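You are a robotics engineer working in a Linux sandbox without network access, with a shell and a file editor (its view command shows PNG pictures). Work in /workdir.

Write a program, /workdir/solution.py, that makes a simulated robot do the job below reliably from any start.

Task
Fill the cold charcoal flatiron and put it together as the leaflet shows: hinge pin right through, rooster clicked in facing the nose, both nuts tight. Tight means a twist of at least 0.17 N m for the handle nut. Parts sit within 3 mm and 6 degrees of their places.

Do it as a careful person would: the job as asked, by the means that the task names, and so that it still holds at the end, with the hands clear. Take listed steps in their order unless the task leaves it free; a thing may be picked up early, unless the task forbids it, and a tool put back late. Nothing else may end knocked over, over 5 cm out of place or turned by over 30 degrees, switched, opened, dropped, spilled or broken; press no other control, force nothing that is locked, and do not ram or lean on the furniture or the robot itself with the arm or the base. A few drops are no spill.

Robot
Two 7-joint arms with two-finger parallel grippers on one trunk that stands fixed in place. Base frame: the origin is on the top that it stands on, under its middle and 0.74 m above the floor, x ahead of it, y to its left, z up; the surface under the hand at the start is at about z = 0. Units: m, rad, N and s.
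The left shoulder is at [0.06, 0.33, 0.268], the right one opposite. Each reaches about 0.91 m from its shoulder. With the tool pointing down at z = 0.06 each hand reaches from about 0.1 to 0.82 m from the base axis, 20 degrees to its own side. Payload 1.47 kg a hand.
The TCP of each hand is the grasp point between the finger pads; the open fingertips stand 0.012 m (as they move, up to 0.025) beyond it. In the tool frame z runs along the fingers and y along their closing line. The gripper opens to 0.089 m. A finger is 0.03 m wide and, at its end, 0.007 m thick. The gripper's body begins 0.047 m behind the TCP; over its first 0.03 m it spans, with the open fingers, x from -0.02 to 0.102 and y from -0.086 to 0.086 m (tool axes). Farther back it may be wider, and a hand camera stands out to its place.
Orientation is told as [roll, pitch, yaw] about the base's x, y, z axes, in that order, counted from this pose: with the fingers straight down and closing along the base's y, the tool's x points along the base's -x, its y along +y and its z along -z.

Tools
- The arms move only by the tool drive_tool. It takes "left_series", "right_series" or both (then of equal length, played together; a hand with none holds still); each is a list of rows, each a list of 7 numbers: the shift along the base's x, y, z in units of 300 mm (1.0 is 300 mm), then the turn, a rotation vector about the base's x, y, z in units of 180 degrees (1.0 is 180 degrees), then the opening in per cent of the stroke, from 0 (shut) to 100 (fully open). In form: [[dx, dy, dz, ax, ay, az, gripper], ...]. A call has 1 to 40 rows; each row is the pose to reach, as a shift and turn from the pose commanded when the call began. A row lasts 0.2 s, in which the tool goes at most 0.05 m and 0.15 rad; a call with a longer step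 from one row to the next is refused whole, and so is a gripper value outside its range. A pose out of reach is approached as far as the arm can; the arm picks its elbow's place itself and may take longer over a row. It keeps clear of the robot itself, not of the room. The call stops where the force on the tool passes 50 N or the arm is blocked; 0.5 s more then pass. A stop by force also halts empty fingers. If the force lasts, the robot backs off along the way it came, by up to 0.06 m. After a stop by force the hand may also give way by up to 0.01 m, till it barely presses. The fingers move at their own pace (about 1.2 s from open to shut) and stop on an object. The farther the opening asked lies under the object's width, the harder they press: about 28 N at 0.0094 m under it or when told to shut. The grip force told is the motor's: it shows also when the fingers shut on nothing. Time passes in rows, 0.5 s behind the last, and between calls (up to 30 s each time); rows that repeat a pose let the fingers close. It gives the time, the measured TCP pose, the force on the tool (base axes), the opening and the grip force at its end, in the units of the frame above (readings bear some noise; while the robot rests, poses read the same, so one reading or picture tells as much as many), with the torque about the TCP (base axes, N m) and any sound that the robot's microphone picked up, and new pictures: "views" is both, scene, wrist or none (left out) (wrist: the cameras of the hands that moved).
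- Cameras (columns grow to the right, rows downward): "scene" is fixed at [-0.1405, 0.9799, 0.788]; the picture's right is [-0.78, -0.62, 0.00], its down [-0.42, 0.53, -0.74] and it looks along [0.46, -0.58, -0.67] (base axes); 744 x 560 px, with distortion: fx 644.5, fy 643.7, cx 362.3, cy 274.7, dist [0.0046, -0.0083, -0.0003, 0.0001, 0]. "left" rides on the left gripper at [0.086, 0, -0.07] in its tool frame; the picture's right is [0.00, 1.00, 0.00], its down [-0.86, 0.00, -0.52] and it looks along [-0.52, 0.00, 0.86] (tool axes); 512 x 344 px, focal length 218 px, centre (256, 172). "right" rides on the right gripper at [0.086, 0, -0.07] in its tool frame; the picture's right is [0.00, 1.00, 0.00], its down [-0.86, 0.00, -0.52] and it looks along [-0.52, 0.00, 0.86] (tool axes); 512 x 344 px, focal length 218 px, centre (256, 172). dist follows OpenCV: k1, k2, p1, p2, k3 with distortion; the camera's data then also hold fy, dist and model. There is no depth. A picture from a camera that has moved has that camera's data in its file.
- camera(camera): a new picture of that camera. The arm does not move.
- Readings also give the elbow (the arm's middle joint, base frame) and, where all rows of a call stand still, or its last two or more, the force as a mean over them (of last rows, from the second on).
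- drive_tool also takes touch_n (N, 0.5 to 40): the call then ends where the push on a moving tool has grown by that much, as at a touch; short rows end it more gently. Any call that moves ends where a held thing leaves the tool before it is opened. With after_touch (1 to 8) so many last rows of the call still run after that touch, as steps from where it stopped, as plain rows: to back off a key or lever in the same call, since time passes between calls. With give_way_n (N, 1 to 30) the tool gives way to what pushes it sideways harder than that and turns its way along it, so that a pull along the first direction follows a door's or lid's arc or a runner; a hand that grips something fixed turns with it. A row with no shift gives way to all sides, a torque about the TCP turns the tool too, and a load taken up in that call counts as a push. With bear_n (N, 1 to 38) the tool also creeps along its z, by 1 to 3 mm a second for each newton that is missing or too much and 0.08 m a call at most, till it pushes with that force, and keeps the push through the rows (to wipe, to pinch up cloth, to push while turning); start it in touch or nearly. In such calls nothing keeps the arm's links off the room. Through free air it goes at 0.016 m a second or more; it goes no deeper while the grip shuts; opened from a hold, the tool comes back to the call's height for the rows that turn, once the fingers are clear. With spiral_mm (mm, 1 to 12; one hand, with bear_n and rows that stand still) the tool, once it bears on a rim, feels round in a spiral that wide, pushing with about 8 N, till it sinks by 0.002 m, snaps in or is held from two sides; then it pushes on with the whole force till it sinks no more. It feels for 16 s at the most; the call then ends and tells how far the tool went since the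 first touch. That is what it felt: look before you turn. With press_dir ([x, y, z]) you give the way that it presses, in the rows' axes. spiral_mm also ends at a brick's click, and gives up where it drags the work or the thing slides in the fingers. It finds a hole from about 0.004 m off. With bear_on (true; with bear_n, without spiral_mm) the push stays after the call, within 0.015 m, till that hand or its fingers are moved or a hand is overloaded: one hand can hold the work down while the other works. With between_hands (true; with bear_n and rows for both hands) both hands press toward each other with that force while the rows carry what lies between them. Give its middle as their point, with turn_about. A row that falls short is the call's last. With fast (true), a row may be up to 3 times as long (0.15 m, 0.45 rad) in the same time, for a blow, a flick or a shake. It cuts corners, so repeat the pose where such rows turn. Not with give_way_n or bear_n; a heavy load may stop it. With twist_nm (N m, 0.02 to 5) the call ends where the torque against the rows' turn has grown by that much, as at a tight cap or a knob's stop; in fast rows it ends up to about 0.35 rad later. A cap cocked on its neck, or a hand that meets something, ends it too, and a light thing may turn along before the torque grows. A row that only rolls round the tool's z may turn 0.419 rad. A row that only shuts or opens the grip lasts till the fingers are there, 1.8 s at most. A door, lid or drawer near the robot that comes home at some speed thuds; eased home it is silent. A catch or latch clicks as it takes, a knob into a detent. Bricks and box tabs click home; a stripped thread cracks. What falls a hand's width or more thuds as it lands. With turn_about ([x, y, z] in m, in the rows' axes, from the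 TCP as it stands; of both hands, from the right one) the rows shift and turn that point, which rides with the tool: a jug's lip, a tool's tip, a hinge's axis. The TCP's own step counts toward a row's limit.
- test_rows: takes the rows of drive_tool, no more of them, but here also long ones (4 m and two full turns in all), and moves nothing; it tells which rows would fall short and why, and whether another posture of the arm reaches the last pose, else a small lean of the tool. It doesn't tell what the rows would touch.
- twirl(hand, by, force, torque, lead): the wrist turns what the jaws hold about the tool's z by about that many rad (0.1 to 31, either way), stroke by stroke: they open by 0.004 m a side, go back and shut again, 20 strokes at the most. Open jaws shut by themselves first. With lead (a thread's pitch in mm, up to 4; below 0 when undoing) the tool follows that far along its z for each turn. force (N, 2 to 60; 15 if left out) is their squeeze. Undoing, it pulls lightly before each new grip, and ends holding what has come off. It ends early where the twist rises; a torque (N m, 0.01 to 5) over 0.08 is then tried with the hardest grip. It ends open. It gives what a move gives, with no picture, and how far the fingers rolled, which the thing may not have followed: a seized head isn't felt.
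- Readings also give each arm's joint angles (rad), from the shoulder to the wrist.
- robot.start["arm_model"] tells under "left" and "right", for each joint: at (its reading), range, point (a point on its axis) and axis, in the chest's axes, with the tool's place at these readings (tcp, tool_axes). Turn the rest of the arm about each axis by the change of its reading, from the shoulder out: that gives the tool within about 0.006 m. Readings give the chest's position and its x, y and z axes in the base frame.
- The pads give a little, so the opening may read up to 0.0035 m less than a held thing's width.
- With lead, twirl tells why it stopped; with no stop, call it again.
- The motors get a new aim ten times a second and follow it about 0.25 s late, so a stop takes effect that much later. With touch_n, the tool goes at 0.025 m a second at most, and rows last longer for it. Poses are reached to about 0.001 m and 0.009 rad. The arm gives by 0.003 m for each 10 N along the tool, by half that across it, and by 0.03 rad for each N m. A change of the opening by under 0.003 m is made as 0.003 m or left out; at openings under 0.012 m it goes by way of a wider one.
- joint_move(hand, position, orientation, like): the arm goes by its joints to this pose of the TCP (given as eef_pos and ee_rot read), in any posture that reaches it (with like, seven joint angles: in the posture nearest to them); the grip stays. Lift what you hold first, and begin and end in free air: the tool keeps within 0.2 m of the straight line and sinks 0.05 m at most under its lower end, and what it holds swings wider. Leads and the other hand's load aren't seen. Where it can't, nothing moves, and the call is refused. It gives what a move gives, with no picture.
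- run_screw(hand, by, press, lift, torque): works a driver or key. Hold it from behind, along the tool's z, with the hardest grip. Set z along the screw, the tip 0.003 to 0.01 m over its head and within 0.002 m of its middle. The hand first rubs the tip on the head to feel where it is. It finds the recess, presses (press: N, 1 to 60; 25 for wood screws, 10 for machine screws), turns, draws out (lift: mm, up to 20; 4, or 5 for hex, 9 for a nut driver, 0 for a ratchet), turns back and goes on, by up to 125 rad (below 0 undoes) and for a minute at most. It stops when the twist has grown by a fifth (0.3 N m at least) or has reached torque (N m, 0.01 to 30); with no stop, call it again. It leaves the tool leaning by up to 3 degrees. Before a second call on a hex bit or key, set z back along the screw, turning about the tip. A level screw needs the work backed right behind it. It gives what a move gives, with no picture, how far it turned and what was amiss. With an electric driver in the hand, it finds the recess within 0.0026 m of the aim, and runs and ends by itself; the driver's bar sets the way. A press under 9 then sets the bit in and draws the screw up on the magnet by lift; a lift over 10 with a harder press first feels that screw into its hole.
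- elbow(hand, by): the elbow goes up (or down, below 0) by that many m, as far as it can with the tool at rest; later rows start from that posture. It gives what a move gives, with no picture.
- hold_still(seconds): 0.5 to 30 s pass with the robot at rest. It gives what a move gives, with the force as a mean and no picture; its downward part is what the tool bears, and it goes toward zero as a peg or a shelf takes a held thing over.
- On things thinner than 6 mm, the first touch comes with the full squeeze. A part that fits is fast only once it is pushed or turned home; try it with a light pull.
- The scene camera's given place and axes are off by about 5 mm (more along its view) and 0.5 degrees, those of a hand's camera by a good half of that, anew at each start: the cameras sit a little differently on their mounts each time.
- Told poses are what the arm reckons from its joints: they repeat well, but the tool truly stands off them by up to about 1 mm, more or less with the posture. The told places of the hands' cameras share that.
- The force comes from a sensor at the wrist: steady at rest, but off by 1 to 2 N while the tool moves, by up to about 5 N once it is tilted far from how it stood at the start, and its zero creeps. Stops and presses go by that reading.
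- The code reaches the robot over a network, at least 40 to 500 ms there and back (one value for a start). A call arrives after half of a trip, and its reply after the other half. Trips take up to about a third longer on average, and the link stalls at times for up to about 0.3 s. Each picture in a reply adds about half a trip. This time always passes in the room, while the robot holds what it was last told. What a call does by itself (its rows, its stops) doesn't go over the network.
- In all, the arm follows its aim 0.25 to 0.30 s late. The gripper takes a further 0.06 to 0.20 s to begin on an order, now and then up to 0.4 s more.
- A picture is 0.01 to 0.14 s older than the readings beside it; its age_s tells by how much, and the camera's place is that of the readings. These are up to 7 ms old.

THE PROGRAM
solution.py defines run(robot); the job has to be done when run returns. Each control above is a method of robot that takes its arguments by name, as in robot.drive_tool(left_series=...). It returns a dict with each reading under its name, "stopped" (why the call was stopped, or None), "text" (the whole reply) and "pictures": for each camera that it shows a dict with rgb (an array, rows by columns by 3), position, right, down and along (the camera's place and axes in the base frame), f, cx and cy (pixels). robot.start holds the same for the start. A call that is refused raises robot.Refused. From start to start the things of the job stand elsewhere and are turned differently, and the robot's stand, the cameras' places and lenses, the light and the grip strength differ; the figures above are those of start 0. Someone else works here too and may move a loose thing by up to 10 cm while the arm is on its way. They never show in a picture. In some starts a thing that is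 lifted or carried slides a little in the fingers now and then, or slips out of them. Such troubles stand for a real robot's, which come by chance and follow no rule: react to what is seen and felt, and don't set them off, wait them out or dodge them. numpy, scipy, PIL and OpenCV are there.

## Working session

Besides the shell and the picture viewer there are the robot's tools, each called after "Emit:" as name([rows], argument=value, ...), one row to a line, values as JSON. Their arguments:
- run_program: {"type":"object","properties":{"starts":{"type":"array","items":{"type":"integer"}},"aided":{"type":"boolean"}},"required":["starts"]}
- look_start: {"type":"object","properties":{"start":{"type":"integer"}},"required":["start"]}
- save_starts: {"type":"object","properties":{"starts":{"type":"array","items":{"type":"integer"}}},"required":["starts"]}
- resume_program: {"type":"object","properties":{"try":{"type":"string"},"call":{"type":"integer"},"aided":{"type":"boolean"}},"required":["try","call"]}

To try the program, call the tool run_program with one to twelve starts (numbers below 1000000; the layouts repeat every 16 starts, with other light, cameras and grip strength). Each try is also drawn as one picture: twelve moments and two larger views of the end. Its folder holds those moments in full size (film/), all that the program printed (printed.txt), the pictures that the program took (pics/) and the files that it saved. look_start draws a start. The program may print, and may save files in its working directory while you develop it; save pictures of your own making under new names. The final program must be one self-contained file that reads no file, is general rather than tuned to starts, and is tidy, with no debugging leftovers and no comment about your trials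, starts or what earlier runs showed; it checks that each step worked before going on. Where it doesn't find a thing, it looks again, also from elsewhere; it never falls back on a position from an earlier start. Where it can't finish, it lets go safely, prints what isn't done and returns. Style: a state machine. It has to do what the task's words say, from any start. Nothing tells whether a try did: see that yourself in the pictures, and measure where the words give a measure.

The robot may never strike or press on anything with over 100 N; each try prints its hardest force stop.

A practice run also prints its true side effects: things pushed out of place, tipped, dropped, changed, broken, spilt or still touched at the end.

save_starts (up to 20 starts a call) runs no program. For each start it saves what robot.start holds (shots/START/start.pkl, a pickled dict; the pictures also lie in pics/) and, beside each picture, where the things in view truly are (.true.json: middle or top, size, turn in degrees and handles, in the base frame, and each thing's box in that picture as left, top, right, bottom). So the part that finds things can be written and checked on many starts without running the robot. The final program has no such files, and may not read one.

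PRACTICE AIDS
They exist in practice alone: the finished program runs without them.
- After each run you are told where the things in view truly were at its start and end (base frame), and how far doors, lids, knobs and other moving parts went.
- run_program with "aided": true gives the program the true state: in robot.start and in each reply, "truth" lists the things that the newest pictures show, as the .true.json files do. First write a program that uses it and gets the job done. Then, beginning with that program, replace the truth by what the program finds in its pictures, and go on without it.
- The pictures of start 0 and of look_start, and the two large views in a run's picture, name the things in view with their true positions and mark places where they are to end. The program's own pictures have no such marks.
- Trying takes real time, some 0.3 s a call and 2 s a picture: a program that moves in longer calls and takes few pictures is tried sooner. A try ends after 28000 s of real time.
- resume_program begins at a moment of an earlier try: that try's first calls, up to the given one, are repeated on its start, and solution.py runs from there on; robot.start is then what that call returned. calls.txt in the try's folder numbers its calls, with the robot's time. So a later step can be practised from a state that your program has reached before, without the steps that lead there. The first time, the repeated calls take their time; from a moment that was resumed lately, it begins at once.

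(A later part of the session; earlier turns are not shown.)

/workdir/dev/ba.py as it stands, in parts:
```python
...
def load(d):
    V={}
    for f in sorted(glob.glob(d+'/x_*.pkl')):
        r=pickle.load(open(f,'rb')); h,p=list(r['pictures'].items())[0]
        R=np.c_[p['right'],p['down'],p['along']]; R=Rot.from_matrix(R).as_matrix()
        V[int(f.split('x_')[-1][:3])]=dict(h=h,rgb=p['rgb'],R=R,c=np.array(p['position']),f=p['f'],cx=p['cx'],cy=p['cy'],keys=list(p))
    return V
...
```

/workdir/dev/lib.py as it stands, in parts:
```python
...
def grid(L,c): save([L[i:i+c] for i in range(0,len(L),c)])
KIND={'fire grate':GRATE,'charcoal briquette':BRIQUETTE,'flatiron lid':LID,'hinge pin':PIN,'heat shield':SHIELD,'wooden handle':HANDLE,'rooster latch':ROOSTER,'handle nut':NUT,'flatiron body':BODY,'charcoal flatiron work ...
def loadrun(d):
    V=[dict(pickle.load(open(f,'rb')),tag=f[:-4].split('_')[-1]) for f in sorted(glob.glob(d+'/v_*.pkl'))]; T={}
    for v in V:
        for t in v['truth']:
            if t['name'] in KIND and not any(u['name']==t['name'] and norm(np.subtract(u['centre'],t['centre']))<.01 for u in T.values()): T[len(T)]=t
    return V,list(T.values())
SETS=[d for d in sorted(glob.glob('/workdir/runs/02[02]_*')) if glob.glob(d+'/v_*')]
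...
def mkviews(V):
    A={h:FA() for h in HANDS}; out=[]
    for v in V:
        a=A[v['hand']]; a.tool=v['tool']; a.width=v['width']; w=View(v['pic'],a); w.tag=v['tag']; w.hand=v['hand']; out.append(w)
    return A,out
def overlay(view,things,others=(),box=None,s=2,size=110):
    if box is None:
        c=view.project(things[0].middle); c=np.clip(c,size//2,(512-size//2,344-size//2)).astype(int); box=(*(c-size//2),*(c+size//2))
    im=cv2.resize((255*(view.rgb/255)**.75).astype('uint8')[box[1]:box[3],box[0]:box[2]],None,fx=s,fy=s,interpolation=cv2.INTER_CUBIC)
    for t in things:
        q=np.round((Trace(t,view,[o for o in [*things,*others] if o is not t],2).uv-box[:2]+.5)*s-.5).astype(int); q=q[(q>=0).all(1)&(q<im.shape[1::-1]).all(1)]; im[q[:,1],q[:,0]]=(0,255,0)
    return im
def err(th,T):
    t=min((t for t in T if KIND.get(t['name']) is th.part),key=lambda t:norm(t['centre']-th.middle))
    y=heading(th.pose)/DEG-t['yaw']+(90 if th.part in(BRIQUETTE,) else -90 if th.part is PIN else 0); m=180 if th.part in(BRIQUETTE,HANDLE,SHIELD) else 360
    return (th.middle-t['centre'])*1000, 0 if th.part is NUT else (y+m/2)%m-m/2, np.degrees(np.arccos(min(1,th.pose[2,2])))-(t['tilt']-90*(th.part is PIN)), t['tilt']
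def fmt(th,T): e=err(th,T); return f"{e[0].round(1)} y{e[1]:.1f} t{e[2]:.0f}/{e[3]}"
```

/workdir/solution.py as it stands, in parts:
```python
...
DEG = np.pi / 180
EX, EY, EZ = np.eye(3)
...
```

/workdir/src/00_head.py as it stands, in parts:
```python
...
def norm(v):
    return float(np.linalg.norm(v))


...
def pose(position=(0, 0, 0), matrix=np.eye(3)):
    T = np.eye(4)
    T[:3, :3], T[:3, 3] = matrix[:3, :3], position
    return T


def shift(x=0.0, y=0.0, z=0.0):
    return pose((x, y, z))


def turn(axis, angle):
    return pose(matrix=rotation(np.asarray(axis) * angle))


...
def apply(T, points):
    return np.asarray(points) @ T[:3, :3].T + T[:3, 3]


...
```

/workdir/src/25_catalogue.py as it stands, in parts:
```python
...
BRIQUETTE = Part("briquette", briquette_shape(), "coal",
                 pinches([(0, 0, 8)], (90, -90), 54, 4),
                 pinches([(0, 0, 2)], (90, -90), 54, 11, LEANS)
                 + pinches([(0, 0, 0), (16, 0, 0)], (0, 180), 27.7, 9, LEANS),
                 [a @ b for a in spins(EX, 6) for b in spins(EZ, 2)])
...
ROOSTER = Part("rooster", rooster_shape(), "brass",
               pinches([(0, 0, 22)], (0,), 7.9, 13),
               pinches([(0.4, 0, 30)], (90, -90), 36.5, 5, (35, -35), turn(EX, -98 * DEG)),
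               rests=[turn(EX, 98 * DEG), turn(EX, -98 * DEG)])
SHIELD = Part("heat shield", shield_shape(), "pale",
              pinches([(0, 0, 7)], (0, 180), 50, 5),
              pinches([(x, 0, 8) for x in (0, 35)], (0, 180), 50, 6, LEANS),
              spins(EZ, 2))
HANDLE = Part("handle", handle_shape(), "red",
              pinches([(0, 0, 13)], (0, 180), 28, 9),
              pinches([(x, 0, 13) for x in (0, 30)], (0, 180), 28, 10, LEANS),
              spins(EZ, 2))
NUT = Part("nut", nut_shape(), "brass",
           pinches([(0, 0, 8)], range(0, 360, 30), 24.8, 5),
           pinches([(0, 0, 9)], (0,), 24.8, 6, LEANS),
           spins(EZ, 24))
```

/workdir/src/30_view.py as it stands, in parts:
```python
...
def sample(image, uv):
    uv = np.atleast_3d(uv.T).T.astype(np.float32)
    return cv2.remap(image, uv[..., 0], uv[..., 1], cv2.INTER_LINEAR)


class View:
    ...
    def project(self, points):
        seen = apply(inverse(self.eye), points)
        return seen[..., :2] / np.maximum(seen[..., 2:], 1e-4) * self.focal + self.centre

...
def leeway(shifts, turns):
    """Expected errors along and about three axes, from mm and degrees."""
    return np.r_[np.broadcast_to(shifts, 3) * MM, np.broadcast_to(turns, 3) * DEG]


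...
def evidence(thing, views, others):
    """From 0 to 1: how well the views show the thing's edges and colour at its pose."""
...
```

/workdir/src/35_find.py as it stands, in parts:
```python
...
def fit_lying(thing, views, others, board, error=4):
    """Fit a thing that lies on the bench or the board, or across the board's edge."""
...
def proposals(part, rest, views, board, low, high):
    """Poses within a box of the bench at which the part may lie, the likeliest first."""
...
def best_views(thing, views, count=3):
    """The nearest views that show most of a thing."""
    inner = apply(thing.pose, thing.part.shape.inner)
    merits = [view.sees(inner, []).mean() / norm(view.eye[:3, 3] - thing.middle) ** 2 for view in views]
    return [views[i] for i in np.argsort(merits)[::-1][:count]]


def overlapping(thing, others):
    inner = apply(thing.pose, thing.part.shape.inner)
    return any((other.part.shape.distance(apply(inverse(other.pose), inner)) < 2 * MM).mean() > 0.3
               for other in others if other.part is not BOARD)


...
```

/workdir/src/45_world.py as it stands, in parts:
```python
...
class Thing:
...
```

```bash
cd /workdir; cat dev/xlib.py; ls shots data runs; time OMP_NUM_THREADS=1 python dev/t_find.py
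```

```text
import numpy as np, pickle, os, time, json
from scipy.spatial.transform import Rotation as Rot
R0=np.diag([-1.,1,-1])
def rpy(r,p,y): return Rot.from_euler('xyz',[r,p,y]).as_matrix()@R0
def Rz(a): return Rot.from_rotvec([0,0,a]).as_matrix()
def Ry(a): return Rot.from_rotvec([0,a,0]).as_matrix()
def Rx(a): return Rot.from_rotvec([a,0,0]).as_matrix()
D=np.pi/180
CAM_T=np.array([0.0855,0,-0.07]); CAM_A=np.array([-0.5168,0,0.8561])
class X:
    def __init__(s,robot):
        s.r=robot; s.last=robot.start
        s.cmd={h:s.meas(h) for h in('left','right')}
        s.g={h:min(100,s.last[h+'_grip_width']/0.00089) if s.last[h+'_grip_force']<3 else 0 for h in('left','right')}
        s.n=0
    def meas(s,h): return np.array(s.last[h+'_eef_pos']),rpy(*s.last[h+'_ee_rot'])
    def rows(s,h,p,R,g,step=0.045,rstep=0.14,hold=0):
        p0,Ra=s.cmd[h]
        rv=Rot.from_matrix(R@Ra.T).as_rotvec(); d=np.array(p)-p0
        n=max(1,int(np.ceil(max(np.linalg.norm(d)/step,np.linalg.norm(rv)/rstep))))
        rows=[[*map(float,d*i/n/0.3),*map(float,rv*i/n/np.pi),float(g)] for i in range(1,n+1)]
        return rows+[rows[-1]]*hold
    def go(s,h,p=None,R=None,g=None,step=0.045,rstep=0.14,hold=0,**kw):
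        if p is None:p=s.cmd[h][0]
        if R is None:R=s.cmd[h][1]
        if g is None:g=s.g[h]
        s.g[h]=g
        s.last=s.r.drive_tool(**{h+'_series':s.rows(h,p,R,g,step,rstep,hold)},**kw)
        s.cmd[h]=(np.array(p,float),R)
        m=s.meas(h)
        if s.last['stopped'] or np.linalg.norm(m[0]-p)>0.003:
            print('STOP',np.round(m[0]-p,4)); s.cmd[h]=m
        return s.last
    def pic(s,h,name=None):
        r=s.r.camera(camera=h); s.n+=1
        pickle.dump(r,open(f'x_{s.n:03d}_{name or h}.pkl','wb'))
        return r
    def campose(s,target,dist,yaw,tilt):
        """camera looks at target from dist; tilt = view angle from vertical"""
        R=Rz(yaw)@Ry(-(tilt-31.1*D))@R0
        c=np.array(target)-R@CAM_A*dist
        return c-R@CAM_T,R
    def az(s,h,p): return np.arctan2(p[1]-(0.33 if h=='left' else -0.33),p[0]-0.06)
    def split(s,R):
        z=R[:,2]; ax=np.cross([0,0,-1.],z); n=np.linalg.norm(ax)
        t=ax/n*np.arctan2(n,-z[2]) if n>1e-9 else np.zeros(3)
        Y=Rot.from_rotvec(-t).as_matrix()@R@R0
        return np.arctan2(Y[1,0],Y[0,0]),t
    def travel(s,h,p,R,zmin=None,k=0):
        p=np.array(p,float); p0,Ra=s.cmd[h]
        y0,t0=s.split(Ra); y1,t1=s.split(R)
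        j7=s.last[h+'_joint angles'][6]; rel=(j7 if h=='left' else -j7)-np.pi
        y0+=2*np.pi*np.round((s.az(h,p0)+rel-y0)/2/np.pi)
        y1=s.az(h,p)+(y1-s.az(h,p))%(2*np.pi)-2*np.pi+k*2*np.pi
        w=[(p0,y0,t0)]
        if zmin:
            w+=[(np.r_[p0[:2],max(p0[2],zmin)],y0,t0),(np.r_[p[:2],max(p[2],zmin)],y1,t1)]
        w.append((p,y1,t1)); P=[]
        for a,b in zip(w,w[1:]):
            n=int(np.ceil(max(np.linalg.norm(a[0]-b[0])/0.045,(abs(a[1]-b[1])+np.linalg.norm(a[2]-b[2]))/0.14)))
            for i in range(1,n+1):
                u=i/n; P.append((a[0]+u*(b[0]-a[0]),Rot.from_rotvec(a[2]+u*(b[2]-a[2])).as_matrix()@Rz(a[1]+u*(b[1]-a[1]))@R0))
        mk=lambda L,p0,Ra:[[*map(float,(q-p0)/0.3),*map(float,Rot.from_matrix(Q@Ra.T).as_rotvec()/np.pi),float(s.g[h])] for q,Q in L]
        t=s.r.test_rows(**{h+'_series':mk(P[::-3][::-1],p0,Ra)})
        if 'short' in t['text']:
            print('skip',t['text'][-130:]); return False
        while P:
            L,P=P[:40],P[40:]
            s.last=s.r.drive_tool(**{h+'_series':mk(L,*s.cmd[h])}); s.cmd[h]=L[-1]
            m=s.meas(h)
            if s.last['stopped'] or np.linalg.norm(m[0]-L[-1][0])>0.003:
                print('STOP',s.last['text']); s.cmd[h]=m; return False
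        return True
    def st(s,h,tag=''):
        L=s.last; t=L['text'].split('\n')
        ex=[l for l in t if not l.startswith(('time','left_','right_','chest','left joints','right joints'))]
        print(tag,L[h+'_eef_pos'],'F',L[h+'_force'],'M',L[h+'_ft_torque'],'w',L[h+'_grip_width'],L[h+'_grip_force'],' '.join(ex).replace("the force on the tool changed by as much as was asked; the commanded pose now lies on the row's line, as far along as the tool got",'touch'))
    def tr(s,*names):
        r=s.r.camera(camera='scene')
        for t in r.get('truth',[]):
            if any(n in t['name'] for n in names): print('    ',t['name'],t['centre'],t['yaw'],t['tilt'])
    def goT(s,h,T,**k): return s.go(h,T[:3,3],T[:3,:3],**k)
    def trT(s,h,T,z=None):
        for k in(0,1,-1):
            if s.travel(h,T[:3,3],T[:3,:3],z,k): return
        s.go(h,np.r_[s.cmd[h][0][:2],.3])
        s.last=s.r.joint_move(hand=h,position=[T[0,3],T[1,3],.3],orientation=list(Rot.from_matrix(T[:3,:3]@R0).as_euler('xyz'))); s.st(h,'jm'); s.cmd[h]=s.meas(h); s.goT(h,T)
    def grip(s,h,w): s.go(h,g=min(100,w/0.00089))
def pose(p=(0,0,0),R=np.eye(3)):
    T=np.eye(4);T[:3,:3]=R;T[:3,3]=p;return T
def sh(x=0,y=0,z=0): return pose((x,y,z))
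def Tz(x,y,z,a): return pose((x,y,z),Rz(a*D))
def tipl(w): return 0.055*np.sqrt(1-((w/2-.009)/.055)**2)-0.03
def G(x,y,z,yaw,w,R=np.eye(3)): return pose((x/1e3,y/1e3,z/1e3),R@Rz(yaw*D)@R0)@sh(z=-tipl(w/1e3))
data:
a
fit004.pkl
he004.pkl

runs:
002_start4
003_start2
004_start2
005_start2
006_start2
007_start2
008_start2
009_start2
010_start2
011_start2
012_start2
013_start2
014_start2
015_start2
016_start2
017_start2
018_start2
019_start10
020_start10
021_start10
022_start0
022_start1
022_start12
022_start13
022_start15
022_start4
022_start6
022_start9

shots:
0
1
10
11
12
13
14
15
2
3
4
5
6
7
8
9
020_start10 board 1s 0.59 0.32 | body 1s 0.58 0.20 | 
  right [-0.83 -4.2   3.57  3.11  0.04 -1.09] 0.75 [-0.2  1.1 -1.7] y-0.2 t1/0 
  left [-0.13 -0.47 -2.44  3.12 -1.79  0.08] 0.68 [ 0.2  0.9 -1.7] y-0.1 t1/0 
   lid 1s 0.53 0.18 | grate 1s 0.57 | heat shield 1s 0.60 0.37 | handle 0s 0.62 | rooster 2s 0.14 !! [ 123.7 -538.7   -9. ] y102.4 t-0/98 | nut 1s 0.36 !! [ 1.1 -0.5  0.2] y0.0 t-19/47 | briquette 1s 0.54 0.52 0.46 0.31 |
/022_start0 board 0s 0.50 0.34 !! [-4.   1.1 -0.3] y-0.3 t1/0 | body 1s 0.42 0.13 !! [ 4.2  0.2 -0.7] y-0.3 t1/0 | 
  right [ 1.03 -2.02 -4.22  0.41 -0.77  1.66] 0.69 [ 0.2  0.5 -0.7] y-0.1 t1/0 
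  left [ 0.28  2.32  2.36  1.15  1.2  -7.3 ] 0.71 [ 0.2  0.4 -0.6] y-0.0 t1/0 
   lid 1s 0.52 0.18 | grate 1s 0.58 | heat shield 1s 0.65 0.30 | handle 0s 0.62 | rooster 2s 0.35 | nut 1s 0.61 0.55 | briquette 2s 0.53 0.51 0.42 0.36 |
/022_start1 board 0s 0.55 0.29 | body 1s 0.60 0.22 | 
  right [ 0.78 -0.74 -3.52 -6.03 10.02 -1.68] 0.85 [-1.  -1.7  0.5] y0.3 t1/0 
  left [-0.   -0.8   4.19  1.59  2.65 -3.87] 0.75 [ 0.5 -0.3  0.5] y-0.2 t1/0 
   lid 1s 0.61 0.23 | grate 1s 0.69 | heat shield 1s 0.62 0.49 | handle 1s 0.37 0.16 | rooster 2s 0.42 | nut 1s 0.56 0.53 | briquette 2s 0.66 0.63 0.57 0.36 |
022_start12 board 0s 0.65 0.34 | body 1s 0.60 0.22 | 
  right [-3.1  -0.16  1.5   0.77 -1.94 -3.18] 0.72 [0.1 0.5 0.4] y-0.0 t0/0 
  left [ 0.17  1.99  3.23  2.06 -0.03 -3.56] 0.71 [0.5 1.2 0.4] y0.1 t0/0 
   lid 1s 0.50 0.18 | grate 1s 0.68 | heat shield 1s 0.62 0.29 | handle 0s 0.58 | rooster 2s 0.30 0.15 | nut 1s 0.45 0.44 | briquette 2s 0.59 0.53 0.30 0.25 !! [ 0.6  0.6 -0.1] y-0.3 t0/0 [-1.   0.6 -0.9] y0.2 t-0/12 [ 135.3 -148.5   -9. ] y13.7 t0/0 |
022_start13 board 0s 0.56 0.32 | body 1s 0.58 0.24 | 
  right [-2.1   1.29  4.92  4.26  0.12 -1.89] 0.71 [ 0.2 -0.5 -1.1] y-0.0 t0/0 
  left [ 0.18  0.4  -2.2  -0.41  4.39 -1.09] 0.74 [-1.2  0.5 -1. ] y0.1 t0/0 
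   lid 1s 0.52 0.20 | grate 1s 0.69 | heat shield 1s 0.41 0.38 !! [123.  164.9  -9.5] y77.9 t0/0 | handle 1s 0.56 | rooster 2s 0.36 0.17 | nut 1s 0.50 0.49 | briquette 2s 0.60 0.55 0.34 !! [-0.3 -0.3  0.3] y0.7 t-60/60 [-1.7 -0.8 -0.1] y-0.4 t0/0 [  71.6 -249.6   -9. ] y20.8 t0/0 |
022_start15 board 1s 0.53 0.34 | body 1s 0.46 0.16 | 
  right [ 0.9  -2.56 -4.19 -0.26  2.07  2.17] 0.77 [-0.8  0.3 -0.2] y0.1 t0/0 
  left [-0.72  0.6   2.06  3.31 -2.78 -7.46] 0.79 [-0.  -0.7 -0.1] y0.1 t0/0 
   lid 1s 0.62 0.20 | grate 1s 0.80 0.18 | heat shield 1s 0.64 0.40 | handle 0s 0.71 0.19 | rooster 2s 0.44 0.18 | nut 1s 0.58 0.45 !! [-0.4  1.5 -0. ] y0.0 t0/0 [-0.2  1.2  1.3] y0.0 t-10/46 | briquette 2s 0.63 0.59 0.59 0.25 |
/022_start4 board 0s 0.58 0.31 | body 1s 0.66 0.20 | 
  right [0.19 0.22 6.38 0.21 1.37 7.85] 0.73 [ 0.   0.8 -0.4] y-0.1 t0/0 
  left [ 0.44 -1.54 -0.82  2.21  0.79  2.72] 0.79 [ 0.4  1.1 -0.3] y0.0 t0/0 
   lid 1s 0.57 0.20 | grate 1s 0.72 | heat shield 1s 0.72 0.32 | handle 0s 0.52 0.15 | rooster 2s 0.41 0.15 | nut 1s 0.61 0.55 | briquette 1s 0.70 0.67 0.58 0.33 !! [0.4 1.1 0. ] y-0.1 t0/0 [0.5 0.7 0. ] y0.3 t0/0 [ 0.4  1.  -0. ] y-0.5 t-180/180 |
/022_start9 board 0s 0.64 0.37 | body 1s 0.50 0.20 | 
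  right [-2.12  0.22 -0.35  3.22  5.45  0.79] 0.75 [-0.4  1.2 -0.7] y-0.1 t1/0 
  left [ 0.38 -0.14 -2.62 -0.36 -0.92  3.95] 0.77 [-0.   1.  -0.6] y-0.1 t1/0 
   lid 1s 0.63 0.22 | grate 1s 0.68 | heat shield 1s 0.72 0.32 | handle 1s 0.65 | rooster 2s 0.46 | nut 1s 0.73 0.61 | briquette 2s 0.64 0.64 0.61 !! [0.5 0.3 0. ] y0.3 t0/0 [ 0.6 -0.2  1. ] y-0.3 t-0/12 [ 0.8 -0.1  0.2] y0.8 t-60/60 |
real	0m41.100s
user	1m15.789s
sys	0m1.267s
```

View /workdir/start0/pics/000_scene.png

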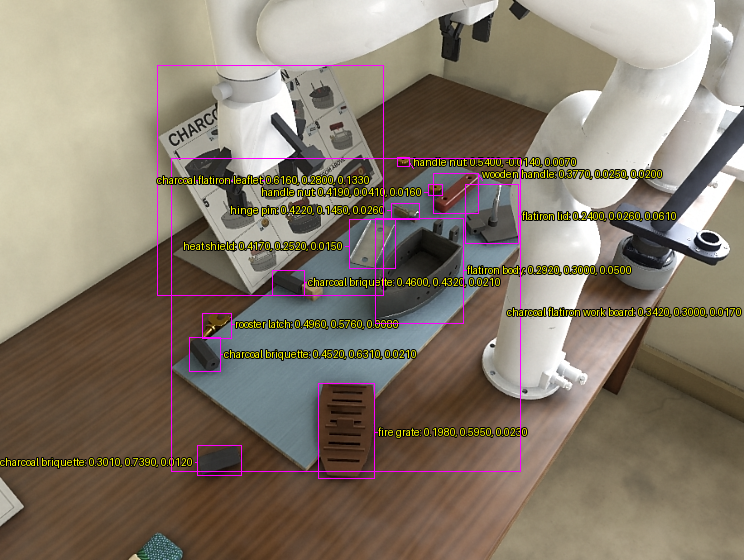

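```bash
cd /workdir && cat > /tmp/v.py <<'E'
exec(open('/workdir/dev/lib.py').read())
for i in (0,4):
    V,T=loadrun(SETS[i]); 
    for t in T: print(t['name'],t['centre'],t['yaw'],t['tilt'])
    print()
L=[]
for i in (0,4):
    V,T=loadrun(SETS[i]); A,W=mkviews(V)
    L+=[cv2.resize((255*(w.rgb/255)**.8).astype('uint8'),None,fx=.75,fy=.75,interpolation=cv2.INTER_AREA) for w in W if w.tag in('survey',)]
grid(L,4)
E
python /tmp/v.py
```

```text
fire grate [0.158, 0.59, 0.025] 78.0 7
charcoal briquette [0.257, 0.582, 0.021] 154.0 0
charcoal briquette [0.397, 0.399, 0.021] 156.0 0
charcoal briquette [0.099, 0.428, 0.012] -47.0 0
flatiron lid [0.182, 0.034, 0.061] -135.0 0
hinge pin [0.372, 0.145, 0.026] -90.0 91
heat shield [0.393, 0.255, 0.015] -74.0 0
wooden handle [0.327, 0.025, 0.02] -90.0 0
rooster latch [0.364, 0.496, 0.017] -35.0 98
handle nut [0.44, 0.094, 0.011] 145.0 47
handle nut [0.499, -0.048, 0.007] 168.0 0
charcoal flatiron leaflet [0.574, 0.308, 0.133] -90.0 0
flatiron body [0.242, 0.299, 0.05] -90.0 0
charcoal flatiron work board [0.292, 0.3, 0.017] -90.0 0

fire grate [0.255, 0.539, 0.027] -173.0 0
charcoal briquette [0.35, 0.681, 0.019] 45.0 21
charcoal briquette [0.422, 0.577, 0.021] 160.0 0
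charcoal briquette [0.124, 0.452, 0.012] -34.0 60
flatiron lid [0.189, -0.007, 0.061] 77.0 0
hinge pin [0.372, 0.145, 0.026] -90.0 91
heat shield [0.378, 0.239, 0.015] 13.0 0
wooden handle [0.349, -0.068, 0.02] 159.0 0
rooster latch [0.441, 0.472, 0.011] -119.0 78
handle nut [0.481, 0.011, 0.007] 97.0 0
handle nut [0.412, 0.002, 0.016] -78.0 0
charcoal flatiron leaflet [0.578, 0.307, 0.133] -89.0 0
charcoal flatiron work board [0.292, 0.3, 0.017] -90.0 0
flatiron body [0.242, 0.3, 0.05] -90.0 0
```

View /tmp/a.png

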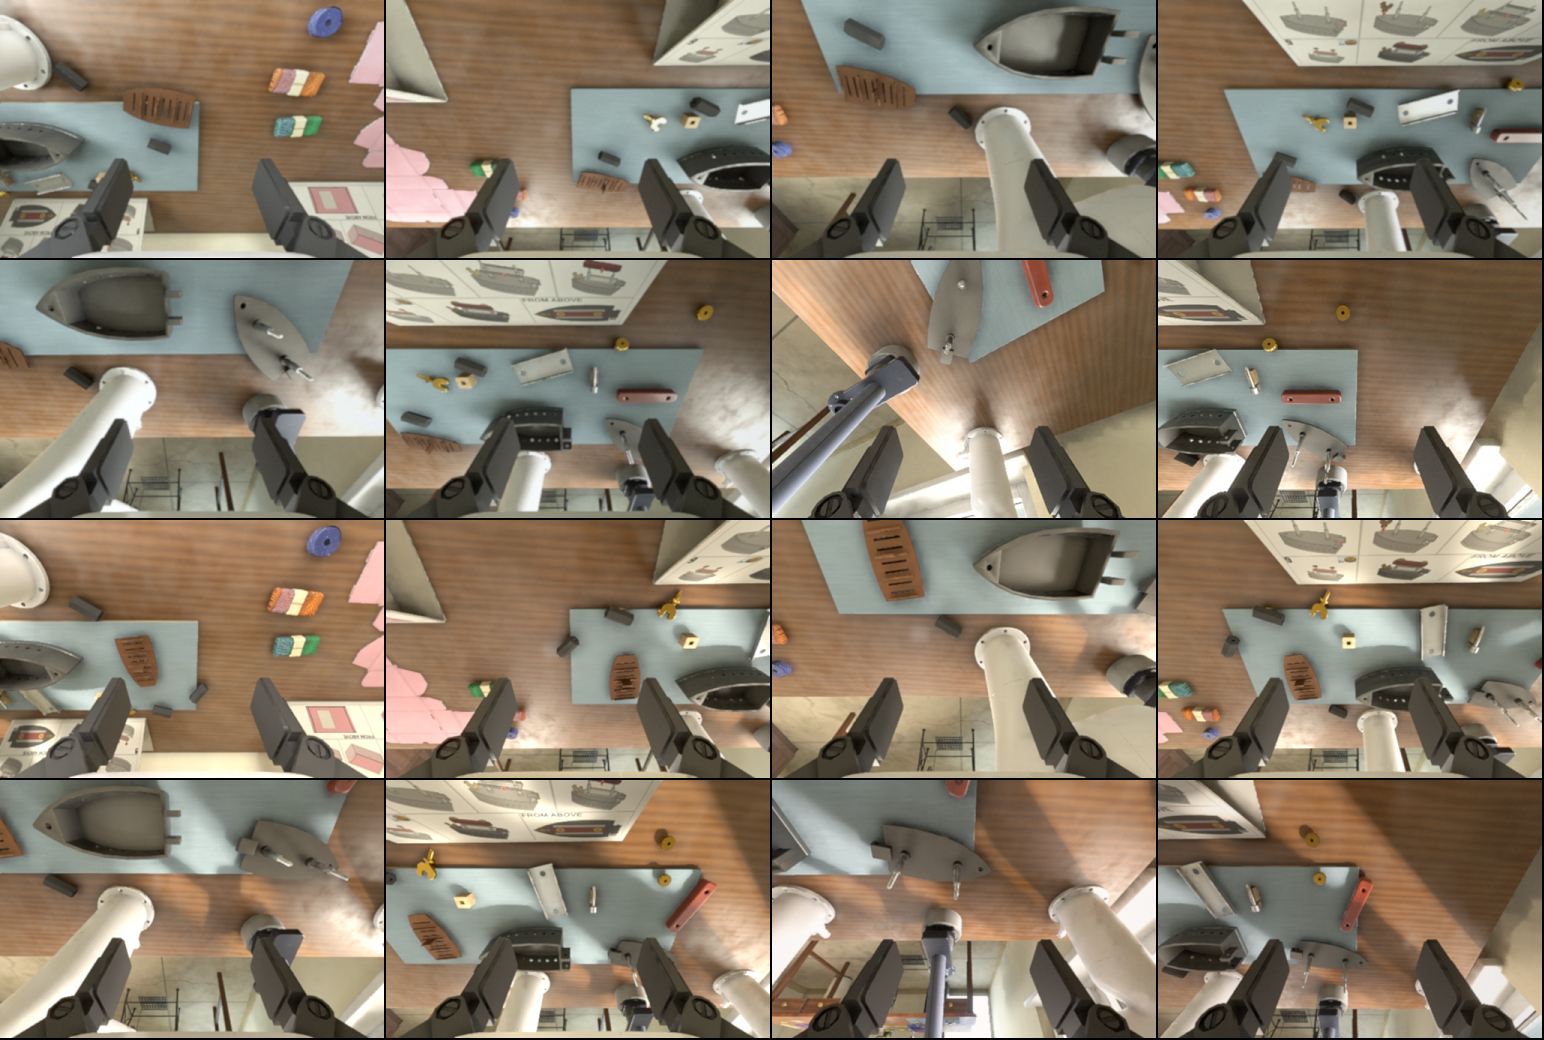

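```bash
cd /workdir && cat > /tmp/v.py <<'E'
exec(open('/workdir/dev/lib.py').read())
BY={p.name:p for p in KIND.values()}
L=[]
for i,part in ((0,ROOSTER),(0,NUT),(4,SHIELD),(4,BRIQUETTE),(3,BRIQUETTE),(2,HANDLE)):
    V,T=loadrun(SETS[i]); A,W=mkviews(V); S=[w for w in W if w.tag in('start','survey')]
    M,K=pickle.load(open(SETS[i]+'/known.pkl','rb'))
    for h in A: A[h].mount=M[h]
    known=[Thing(BY[n],P) for n,P in K if n!=part.name]; board=known[0]
    lo,hi=((0.02,board.pose[1,3]-.47),(board.pose[0,3]+.33,board.pose[1,3]+.52))
    print(SETS[i],part.name,[(t['centre'],t['tilt']) for t in T if KIND[t['name']] is part])
    for r,P in enumerate(islice(proposals(part,part.rests[0],S,board,lo,hi),40)):
        th=Thing(part,P)
        if norm(err(th,T)[0])<20:
            B=best_views(th,S); s,f=fit_lying(th,B,known,board)
            inner=apply(f.pose,part.shape.inner)
            print('  ',r,fmt(th,T),'->',round(s,2),fmt(f,T),overlapping(th,known),[sample(v.colours,v.project(inner))[0].mean(0).round(2) for v in B])
            if s<.45: L+=[overlay(v,[f],known,s=2,size=90) for v in B]
grid(L,9)
E
python /tmp/v.py
```

```text
/workdir/runs/020_start10 rooster [([0.364, 0.496, 0.017], 98)]
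   4 [ 1.2  2.2 -0.1] y0.9 t0/98 -> 0.27 [-0.2 -0.5 -0.2] y0.3 t-0/98 False [array([ 0.13,  0.55, -0.09], dtype=float32), array([-0.02,  0.01,  0.62], dtype=float32), array([ 0.15,  0.59, -0.2 ], dtype=float32)]
   13 [-14.6   1.2  -0.1] y50.2 t0/98 -> 0.1 [-13.4   0.3  -0.1] y45.2 t-0/98 False [array([ 0.06,  0.41, -0.03], dtype=float32), array([-0.06, -0.05,  0.58], dtype=float32), array([ 0.08,  0.42, -0.07], dtype=float32)]
   14 [  8.4 -10.5  -0.1] y-37.0 t0/98 -> 0.1 [ 6.  -9.7 -0. ] y-37.1 t0/98 False [array([ 0.04,  0.35, -0.04], dtype=float32), array([-0.07, -0.07,  0.6 ], dtype=float32), array([ 0.05,  0.37, -0.08], dtype=float32)]
/workdir/runs/020_start10 nut [([0.44, 0.094, 0.011], 47), ([0.499, -0.048, 0.007], 0)]
   0 [1. 1. 0.] y0.0 t0/0 -> 0.64 [-0.4  0.8 -0.1] y0.0 t0/0 True [array([ 0.27,  0.97, -0.44], dtype=float32), array([ 0.26,  0.91, -0.66], dtype=float32), array([ 0.26,  0.89, -0.62], dtype=float32)]
   1 [ 4.  -0.2 -4. ] y0.0 t-47/47 -> 0.36 [ 1.1 -0.5  0.2] y0.0 t-19/47 False [array([ 0.22,  0.9 , -0.58], dtype=float32), array([ 0.2 ,  0.87, -0.24], dtype=float32), array([ 0.21,  0.63, -0.5 ], dtype=float32)]
   2 [-5.4 -0.6  0. ] y0.0 t0/0 -> 0.64 [-0.5  0.8 -0.1] y0.0 t0/0 True [array([ 0.27,  0.97, -0.44], dtype=float32), array([ 0.26,  0.91, -0.66], dtype=float32), array([ 0.26,  0.89, -0.62], dtype=float32)]
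   3 [-3.8  5.8  0. ] y0.0 t0/0 -> 0.63 [-0.4  0.9 -0.1] y0.0 t0/0 True [array([ 0.27,  0.98, -0.44], dtype=float32), array([ 0.26,  0.9 , -0.66], dtype=float32), array([ 0.26,  0.89, -0.62], dtype=float32)]
   4 [ 2.4  6.2 -4. ] y0.0 t-47/47 -> 0.35 [ 0.9  0.2 -0.5] y0.0 t-24/47 False [array([ 0.22,  0.89, -0.61], dtype=float32), array([ 0.2 ,  0.87, -0.23], dtype=float32), array([ 0.21,  0.63, -0.5 ], dtype=float32)]
   5 [2.6 7.4 0. ] y0.0 t0/0 -> 0.63 [-0.3  0.9 -0.1] y0.0 t0/0 True [array([ 0.27,  0.98, -0.45], dtype=float32), array([ 0.26,  0.9 , -0.67], dtype=float32), array([ 0.26,  0.88, -0.62], dtype=float32)]
   6 [ 7.4 -0.6  0. ] y0.0 t0/0 -> 0.64 [-0.3  0.9 -0.1] y0.0 t0/0 True [array([ 0.27,  0.97, -0.44], dtype=float32), array([ 0.26,  0.91, -0.67], dtype=float32), array([ 0.26,  0.89, -0.62], dtype=float32)]
   7 [ 8.8  4.6 -4. ] y0.0 t-47/47 -> 0.31 [2.6 1.2 2. ] y0.0 t-24/47 False [array([ 0.22,  0.89, -0.63], dtype=float32), array([ 0.2 ,  0.86, -0.24], dtype=float32), array([ 0.24,  0.66, -0.63], dtype=float32)]
   9 [-2.4 -1.8 -3. ] y0.0 t-47/47 -> 0.35 [ 0.9 -0.7  1. ] y0.0 t-18/47 False [array([ 0.21,  0.88, -0.56], dtype=float32), array([ 0.19,  0.86, -0.23], dtype=float32), array([ 0.21,  0.63, -0.49], dtype=float32)]
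   10 [-0.6 -5.4  0. ] y0.0 t0/0 -> 0.64 [-0.5  0.7 -0.1] y0.0 t0/0 True [array([ 0.27,  0.98, -0.44], dtype=float32), array([ 0.26,  0.91, -0.66], dtype=float32), array([ 0.26,  0.89, -0.62], dtype=float32)]
   11 [ 2.4 -6.6 -4. ] y0.0 t-47/47 -> 0.36 [ 1.6 -1.2  0.2] y0.0 t-24/47 False [array([ 0.22,  0.89, -0.57], dtype=float32), array([ 0.2 ,  0.88, -0.27], dtype=float32), array([ 0.22,  0.64, -0.52], dtype=float32)]
   12 [10.4 -1.8 -4. ] y0.0 t-47/47 -> 0.36 [ 1.8 -1.1 -0.1] y0.0 t-25/47 False [array([ 0.22,  0.89, -0.58], dtype=float32), array([ 0.21,  0.88, -0.27], dtype=float32), array([ 0.22,  0.65, -0.53], dtype=float32)]
   15 [ 7.2 11.  -4. ] y0.0 t-47/47 -> 0.1 [ 4.3  9.8 -4. ] y0.0 t-47/47 False [array([ 0.22,  0.54, -0.94], dtype=float32), array([ 0.21,  0.68, -0.44], dtype=float32), array([ 0.28,  0.6 , -0.88], dtype=float32)]
   17 [9.  5.8 0. ] y0.0 t0/0 -> 0.61 [-0.5  1.2 -0.1] y0.0 t0/0 True [array([ 0.27,  0.97, -0.44], dtype=float32), array([ 0.26,  0.9 , -0.67], dtype=float32), array([ 0.26,  0.88, -0.63], dtype=float32)]
   18 [ 5.8 -7.   0. ] y0.0 t0/0 -> 0.64 [-0.2  0.8 -0.1] y0.0 t0/0 True [array([ 0.27,  0.98, -0.45], dtype=float32), array([ 0.26,  0.9 , -0.67], dtype=float32), array([ 0.26,  0.89, -0.62], dtype=float32)]
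   20 [-10.2   4.2   0. ] y0.0 t0/0 -> 0.63 [-0.6  0.8 -0.1] y0.0 t0/0 True [array([ 0.27,  0.97, -0.43], dtype=float32), array([ 0.26,  0.91, -0.66], dtype=float32), array([ 0.26,  0.89, -0.62], dtype=float32)]
   21 [ 8.8 -8.2 -4. ] y0.0 t-47/47 -> 0.33 [ 1.7 -1.9  0.4] y0.0 t-25/47 False [array([ 0.22,  0.88, -0.55], dtype=float32), array([ 0.21,  0.87, -0.28], dtype=float32), array([ 0.22,  0.64, -0.52], dtype=float32)]
   23 [-4.   4.6 -2. ] y0.0 t-47/47 -> 0.34 [ 0.4 -0.3 -0.8] y0.0 t-23/47 False [array([ 0.21,  0.88, -0.57], dtype=float32), array([ 0.19,  0.86, -0.22], dtype=float32), array([ 0.2 ,  0.6 , -0.46], dtype=float32)]
   24 [-11.8  -2.2   0. ] y0.0 t0/0 -> 0.64 [-0.6  0.7 -0.1] y0.0 t0/0 True [array([ 0.27,  0.98, -0.44], dtype=float32), array([ 0.26,  0.91, -0.66], dtype=float32), array([ 0.26,  0.89, -0.62], dtype=float32)]
   26 [ 0.8 12.6 -4. ] y0.0 t-47/47 -> 0.11 [ 4.1 10.1  0.9] y0.0 t-18/47 False [array([ 0.22,  0.58, -0.89], dtype=float32), array([ 0.21,  0.6 , -0.49], dtype=float32), array([ 0.29,  0.61, -0.93], dtype=float32)]
   27 [-7. -7.  0.] y0.0 t0/0 -> 0.64 [-0.4  0.6 -0.1] y0.0 t0/0 True [array([ 0.27,  0.98, -0.44], dtype=float32), array([ 0.26,  0.9 , -0.66], dtype=float32), array([ 0.26,  0.89, -0.62], dtype=float32)]
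   31 [  7.2 -14.6  -4. ] y0.0 t-47/47 -> 0.07 [  4.9 -12.   -4. ] y0.0 t-47/47 False [array([ 0.19,  0.54, -0.63], dtype=float32), array([ 0.25,  0.6 , -0.58], dtype=float32), array([ 0.27,  0.53, -0.8 ], dtype=float32)]
   33 [ 5.6 17.4 -4. ] y0.0 t-47/47 -> 0.08 [ 5.3 16.3 -4. ] y0.0 t-47/47 False [array([ 0.21,  0.3 , -1.06], dtype=float32), array([ 0.22,  0.43, -0.55], dtype=float32), array([ 0.3 ,  0.51, -1.02], dtype=float32)]
   35 [-8.6 10.6  0. ] y0.0 t0/0 -> 0.03 [-9.5 11.7  0. ] y0.0 t0/0 True [array([ 0.23,  0.5 , -0.34], dtype=float32), array([ 0.2 ,  0.45, -0.68], dtype=float32), array([ 0.23,  0.45, -0.67], dtype=float32)]
   36 [ 5.8 13.8  0. ] y0.0 t0/0 -> 0.05 [ 5.5 14.7 -0. ] y0.0 t0/0 True [array([ 0.24,  0.38, -0.47], dtype=float32), array([ 0.26,  0.43, -1.09], dtype=float32), array([ 0.22,  0.32, -0.74], dtype=float32)]
   38 [-2.2 12.2  0. ] y0.0 t0/0 -> 0.62 [-0.7  1.1 -0.1] y0.0 t0/0 True [array([ 0.27,  0.97, -0.43], dtype=float32), array([ 0.26,  0.9 , -0.66], dtype=float32), array([ 0.26,  0.89, -0.63], dtype=float32)]
/workdir/runs/022_start13 heat shield [([0.378, 0.239, 0.015], 0)]
   5 [ 1.1  1.9 -0.5] y1.1 t0/0 -> 0.51 [-0.  -1.9 -0.5] y1.3 t0/0 False [array([-0.06, -0.06,  0.2 ], dtype=float32), array([-0.04, -0.02,  0.28], dtype=float32), array([-0.06, -0.01,  0.22], dtype=float32)]
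/workdir/runs/022_start13 briquette [([0.35, 0.681, 0.019], 21), ([0.422, 0.577, 0.021], 0), ([0.124, 0.452, 0.012], 60)]
   1 [-2.  -0.  -1.3] y0.0 t0/0 -> 0.55 [-1.7 -0.8 -0.1] y-0.4 t0/0 False [array([-0.02, -0.01, -0.62], dtype=float32), array([ 0.  ,  0.02, -0.75], dtype=float32), array([ 0.02,  0.03, -0.44], dtype=float32)]
   2 [0.  0.2 0. ] y-1.0 t-60/60 -> 0.6 [-0.3 -0.3  0.3] y0.7 t-60/60 False [array([ 0.01, -0.03, -0.82], dtype=float32), array([ 0.01,  0.02, -0.54], dtype=float32), array([ 0.02,  0.03, -0.95], dtype=float32)]
   6 [-0.4  1.6 -4.3] y5.0 t-21/21 -> 0.52 [-1.6 -0.  -0.3] y4.8 t-0/21 False [array([-0.02, -0.02, -0.56], dtype=float32), array([-0.02, -0.02, -0.59], dtype=float32), array([ 0.01,  0.02, -0.41], dtype=float32)]
   12 [ 4.4 16.  -3.1] y5.0 t0/0 -> 0.33 [ 4.3 16.1 -0. ] y1.3 t0/0 False [array([-0.03, -0.  , -0.53], dtype=float32), array([-0.01,  0.02, -0.59], dtype=float32), array([ 0.09,  0.12, -0.39], dtype=float32)]
   19 [ -6.8 -16.    0. ] y0.0 t0/0 -> 0.38 [ -6.  -12.3  -0. ] y-0.9 t0/0 False [array([-0.04, -0.02, -0.49], dtype=float32), array([-0.03,  0.  , -0.62], dtype=float32), array([-0.  ,  0.02, -0.36], dtype=float32)]
   25 [ -8.  -14.2   0. ] y4.0 t-60/60 -> 0.37 [ -8.8 -13.3   0.2] y0.9 t-60/60 False [array([ 0.03, -0.01, -0.76], dtype=float32), array([ 0.05,  0.06, -0.51], dtype=float32), array([ 0.05,  0.05, -0.87], dtype=float32)]
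   27 [12.4 -9.6 -1.1] y5.0 t-21/21 -> 0.3 [ 7.7 -7.7  2. ] y4.5 t-4/21 False [array([-0.04, -0.03, -0.51], dtype=float32), array([-0.03, -0.02, -0.65], dtype=float32), array([-0.02,  0.01, -0.31], dtype=float32)]
   32 [ 9.6 14.6  0. ] y-1.0 t-60/60 -> 0.32 [ 9.3 14.3  1.5] y0.8 t-58/60 False [array([ 0.03, -0.03, -0.64], dtype=float32), array([ 0.05,  0.08, -0.49], dtype=float32), array([ 0.04,  0.04, -0.73], dtype=float32)]
/workdir/runs/022_start12 briquette [([0.343, 0.521, 0.021], 0), ([0.135, 0.51, 0.018], 12), ([0.056, 0.422, 0.012], 0)]
   1 [1.8 0.8 0. ] y-2.0 t0/0 -> 0.59 [ 0.6  0.7 -0.1] y-0.3 t0/0 False [array([-0.02, -0.01, -0.94], dtype=float32), array([-0.03, -0.04, -0.65], dtype=float32), array([-0.  ,  0.01, -0.63], dtype=float32)]
   3 [-1.4  2.2 -6. ] y-1.0 t-12/12 -> 0.53 [-1.   0.6 -0.9] y0.2 t-0/12 False [array([ 0.02, -0.02, -0.72], dtype=float32), array([ 0.07,  0.08, -0.52], dtype=float32), array([ 0.03, -0.  , -0.74], dtype=float32)]
   33 [14.6  0.6 -2.4] y-1.0 t-12/12 -> 0.31 [12.6 -0.5  2.4] y-1.1 t2/12 False [array([-0.02, -0.03, -0.72], dtype=float32), array([ 0.02,  0.04, -0.48], dtype=float32), array([-0.01, -0.01, -0.69], dtype=float32)]
/workdir/runs/022_start1 handle [([0.336, -0.076, 0.02], 8)]
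   0 [-1.1 -1.4 -4.7] y-0.7 t-8/8 -> 0.37 [-1.3 -2.  -0.6] y0.0 t3/8 False [array([ 0.36,  0.05, -0.13], dtype=float32), array([ 0.26, -0.01, -0.21], dtype=float32), array([ 0.27, -0.01, -0.18], dtype=float32)]
```

View /tmp/a.png

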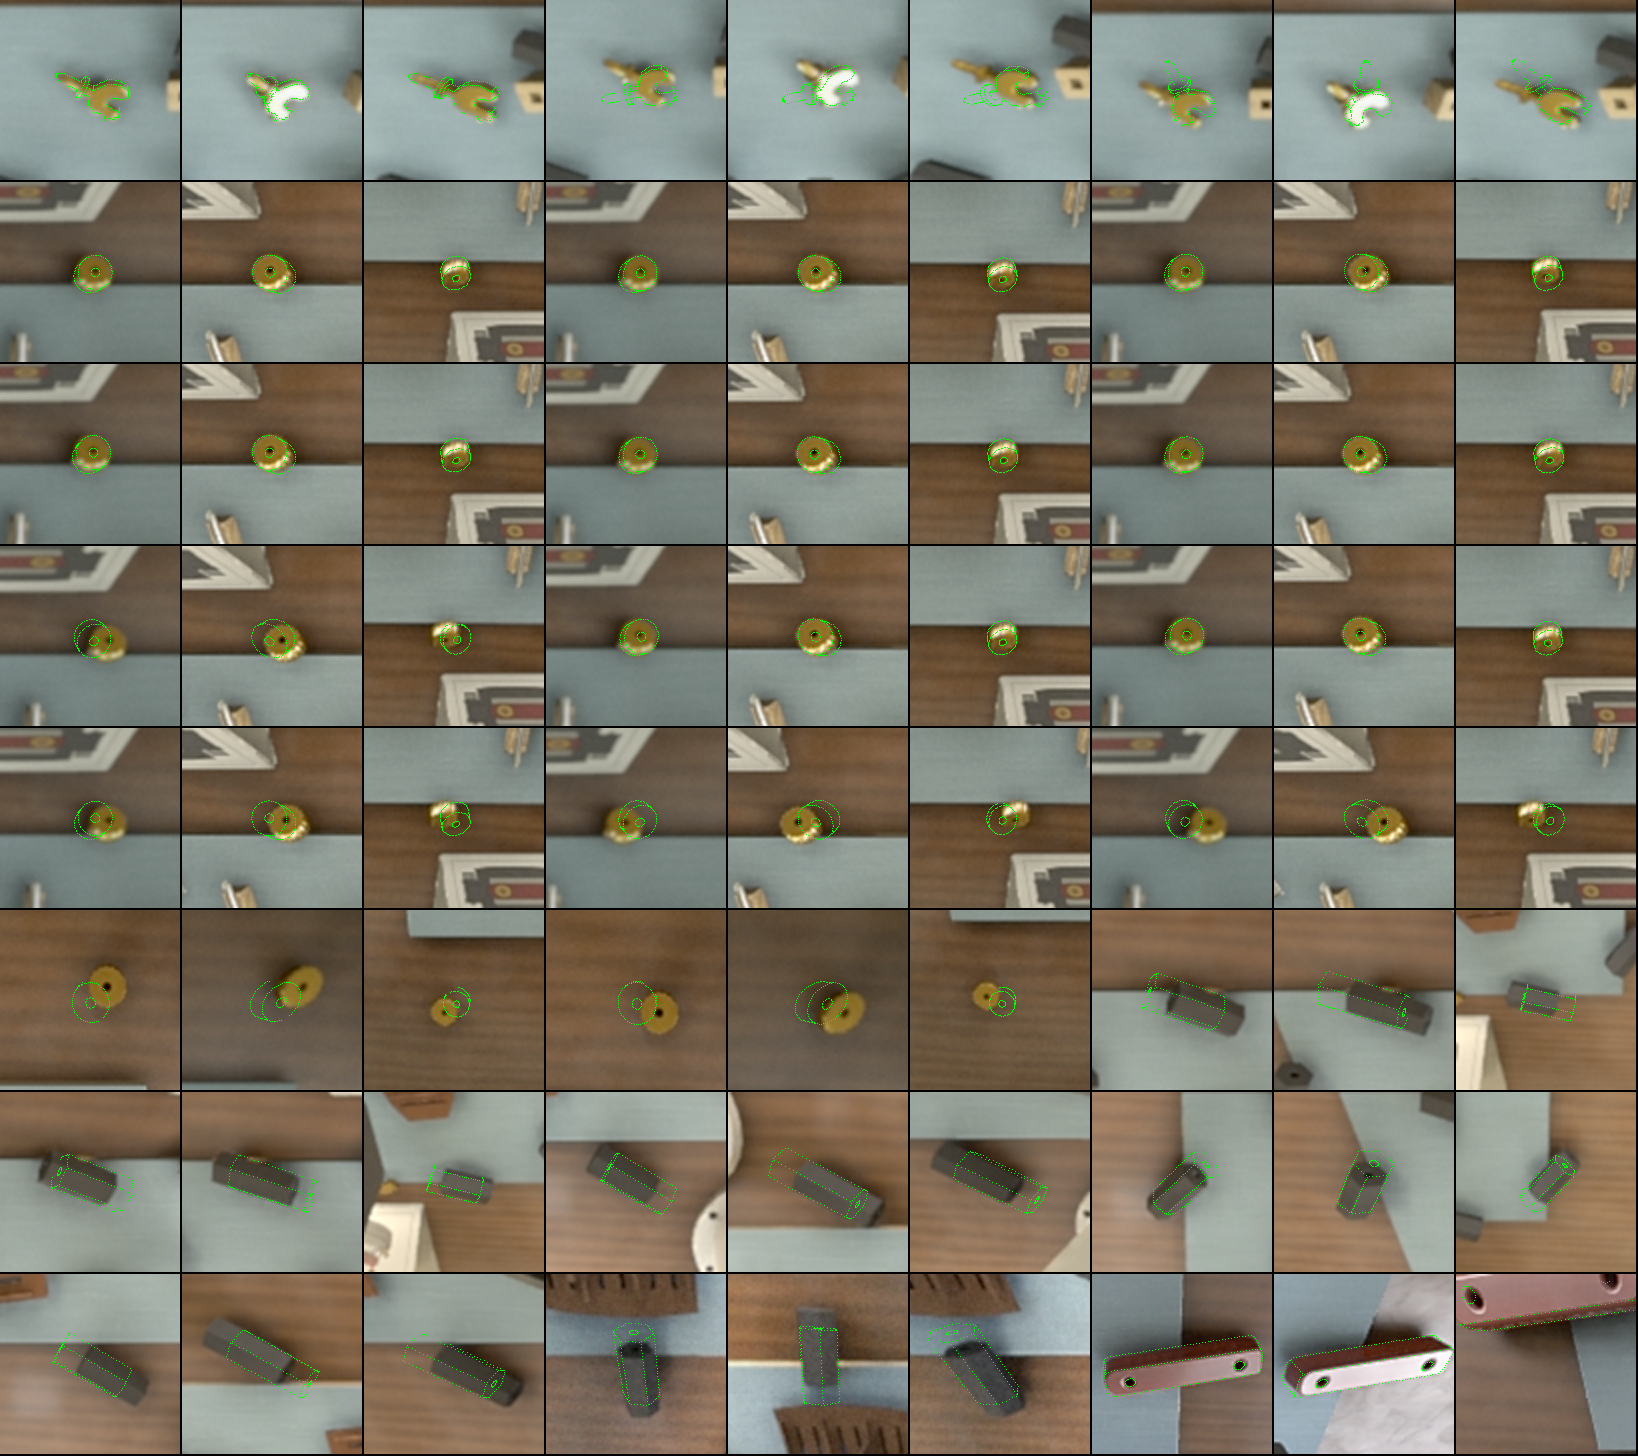

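```bash
cd /workdir && cat > /tmp/v.py <<'E'
exec(open('/workdir/dev/lib.py').read())
BY={p.name:p for p in KIND.values()}
L=[]
for i in (0,5):
    V,T=loadrun(SETS[i]); A,W=mkviews(V)
    M,K=pickle.load(open(SETS[i]+'/known.pkl','rb'))
    for h in A: A[h].mount=M[h]
    print(sorted({(tuple(t['centre']),t['tilt'],tuple(t['size'])) for v in V for t in v['truth'] if t['name']=='handle nut'}))
    t=[t for t in T if t['name']=='handle nut' and t['tilt']>5][0]
    th=Thing(NUT,pose(t['centre'])@turn(EY,t['tilt']*DEG)@shift(z=-.007))
    B=best_views(th,W,3); f=fit(th,B,[],leeway(2,8)); print(fmt(f,T),evidence(f,B,[]))
    for v in B: L+=[overlay(v,[f],s=4,size=64)]
grid(L,6)
E
python /tmp/v.py
```

```text
[((0.44, 0.094, 0.011), 47, (0.025, 0.025, 0.014)), ((0.499, -0.048, 0.007), 0, (0.025, 0.025, 0.014))]
[-0.3  0.  -0.8] y0.0 t3/47 0.4080966652589696
[((0.457, -0.149, 0.016), 0, (0.025, 0.025, 0.014)), ((0.491, -0.226, 0.011), 46, (0.025, 0.025, 0.014))]
[-0.6  0.5  1.3] y0.0 t-0/46 0.47355087516606614
```

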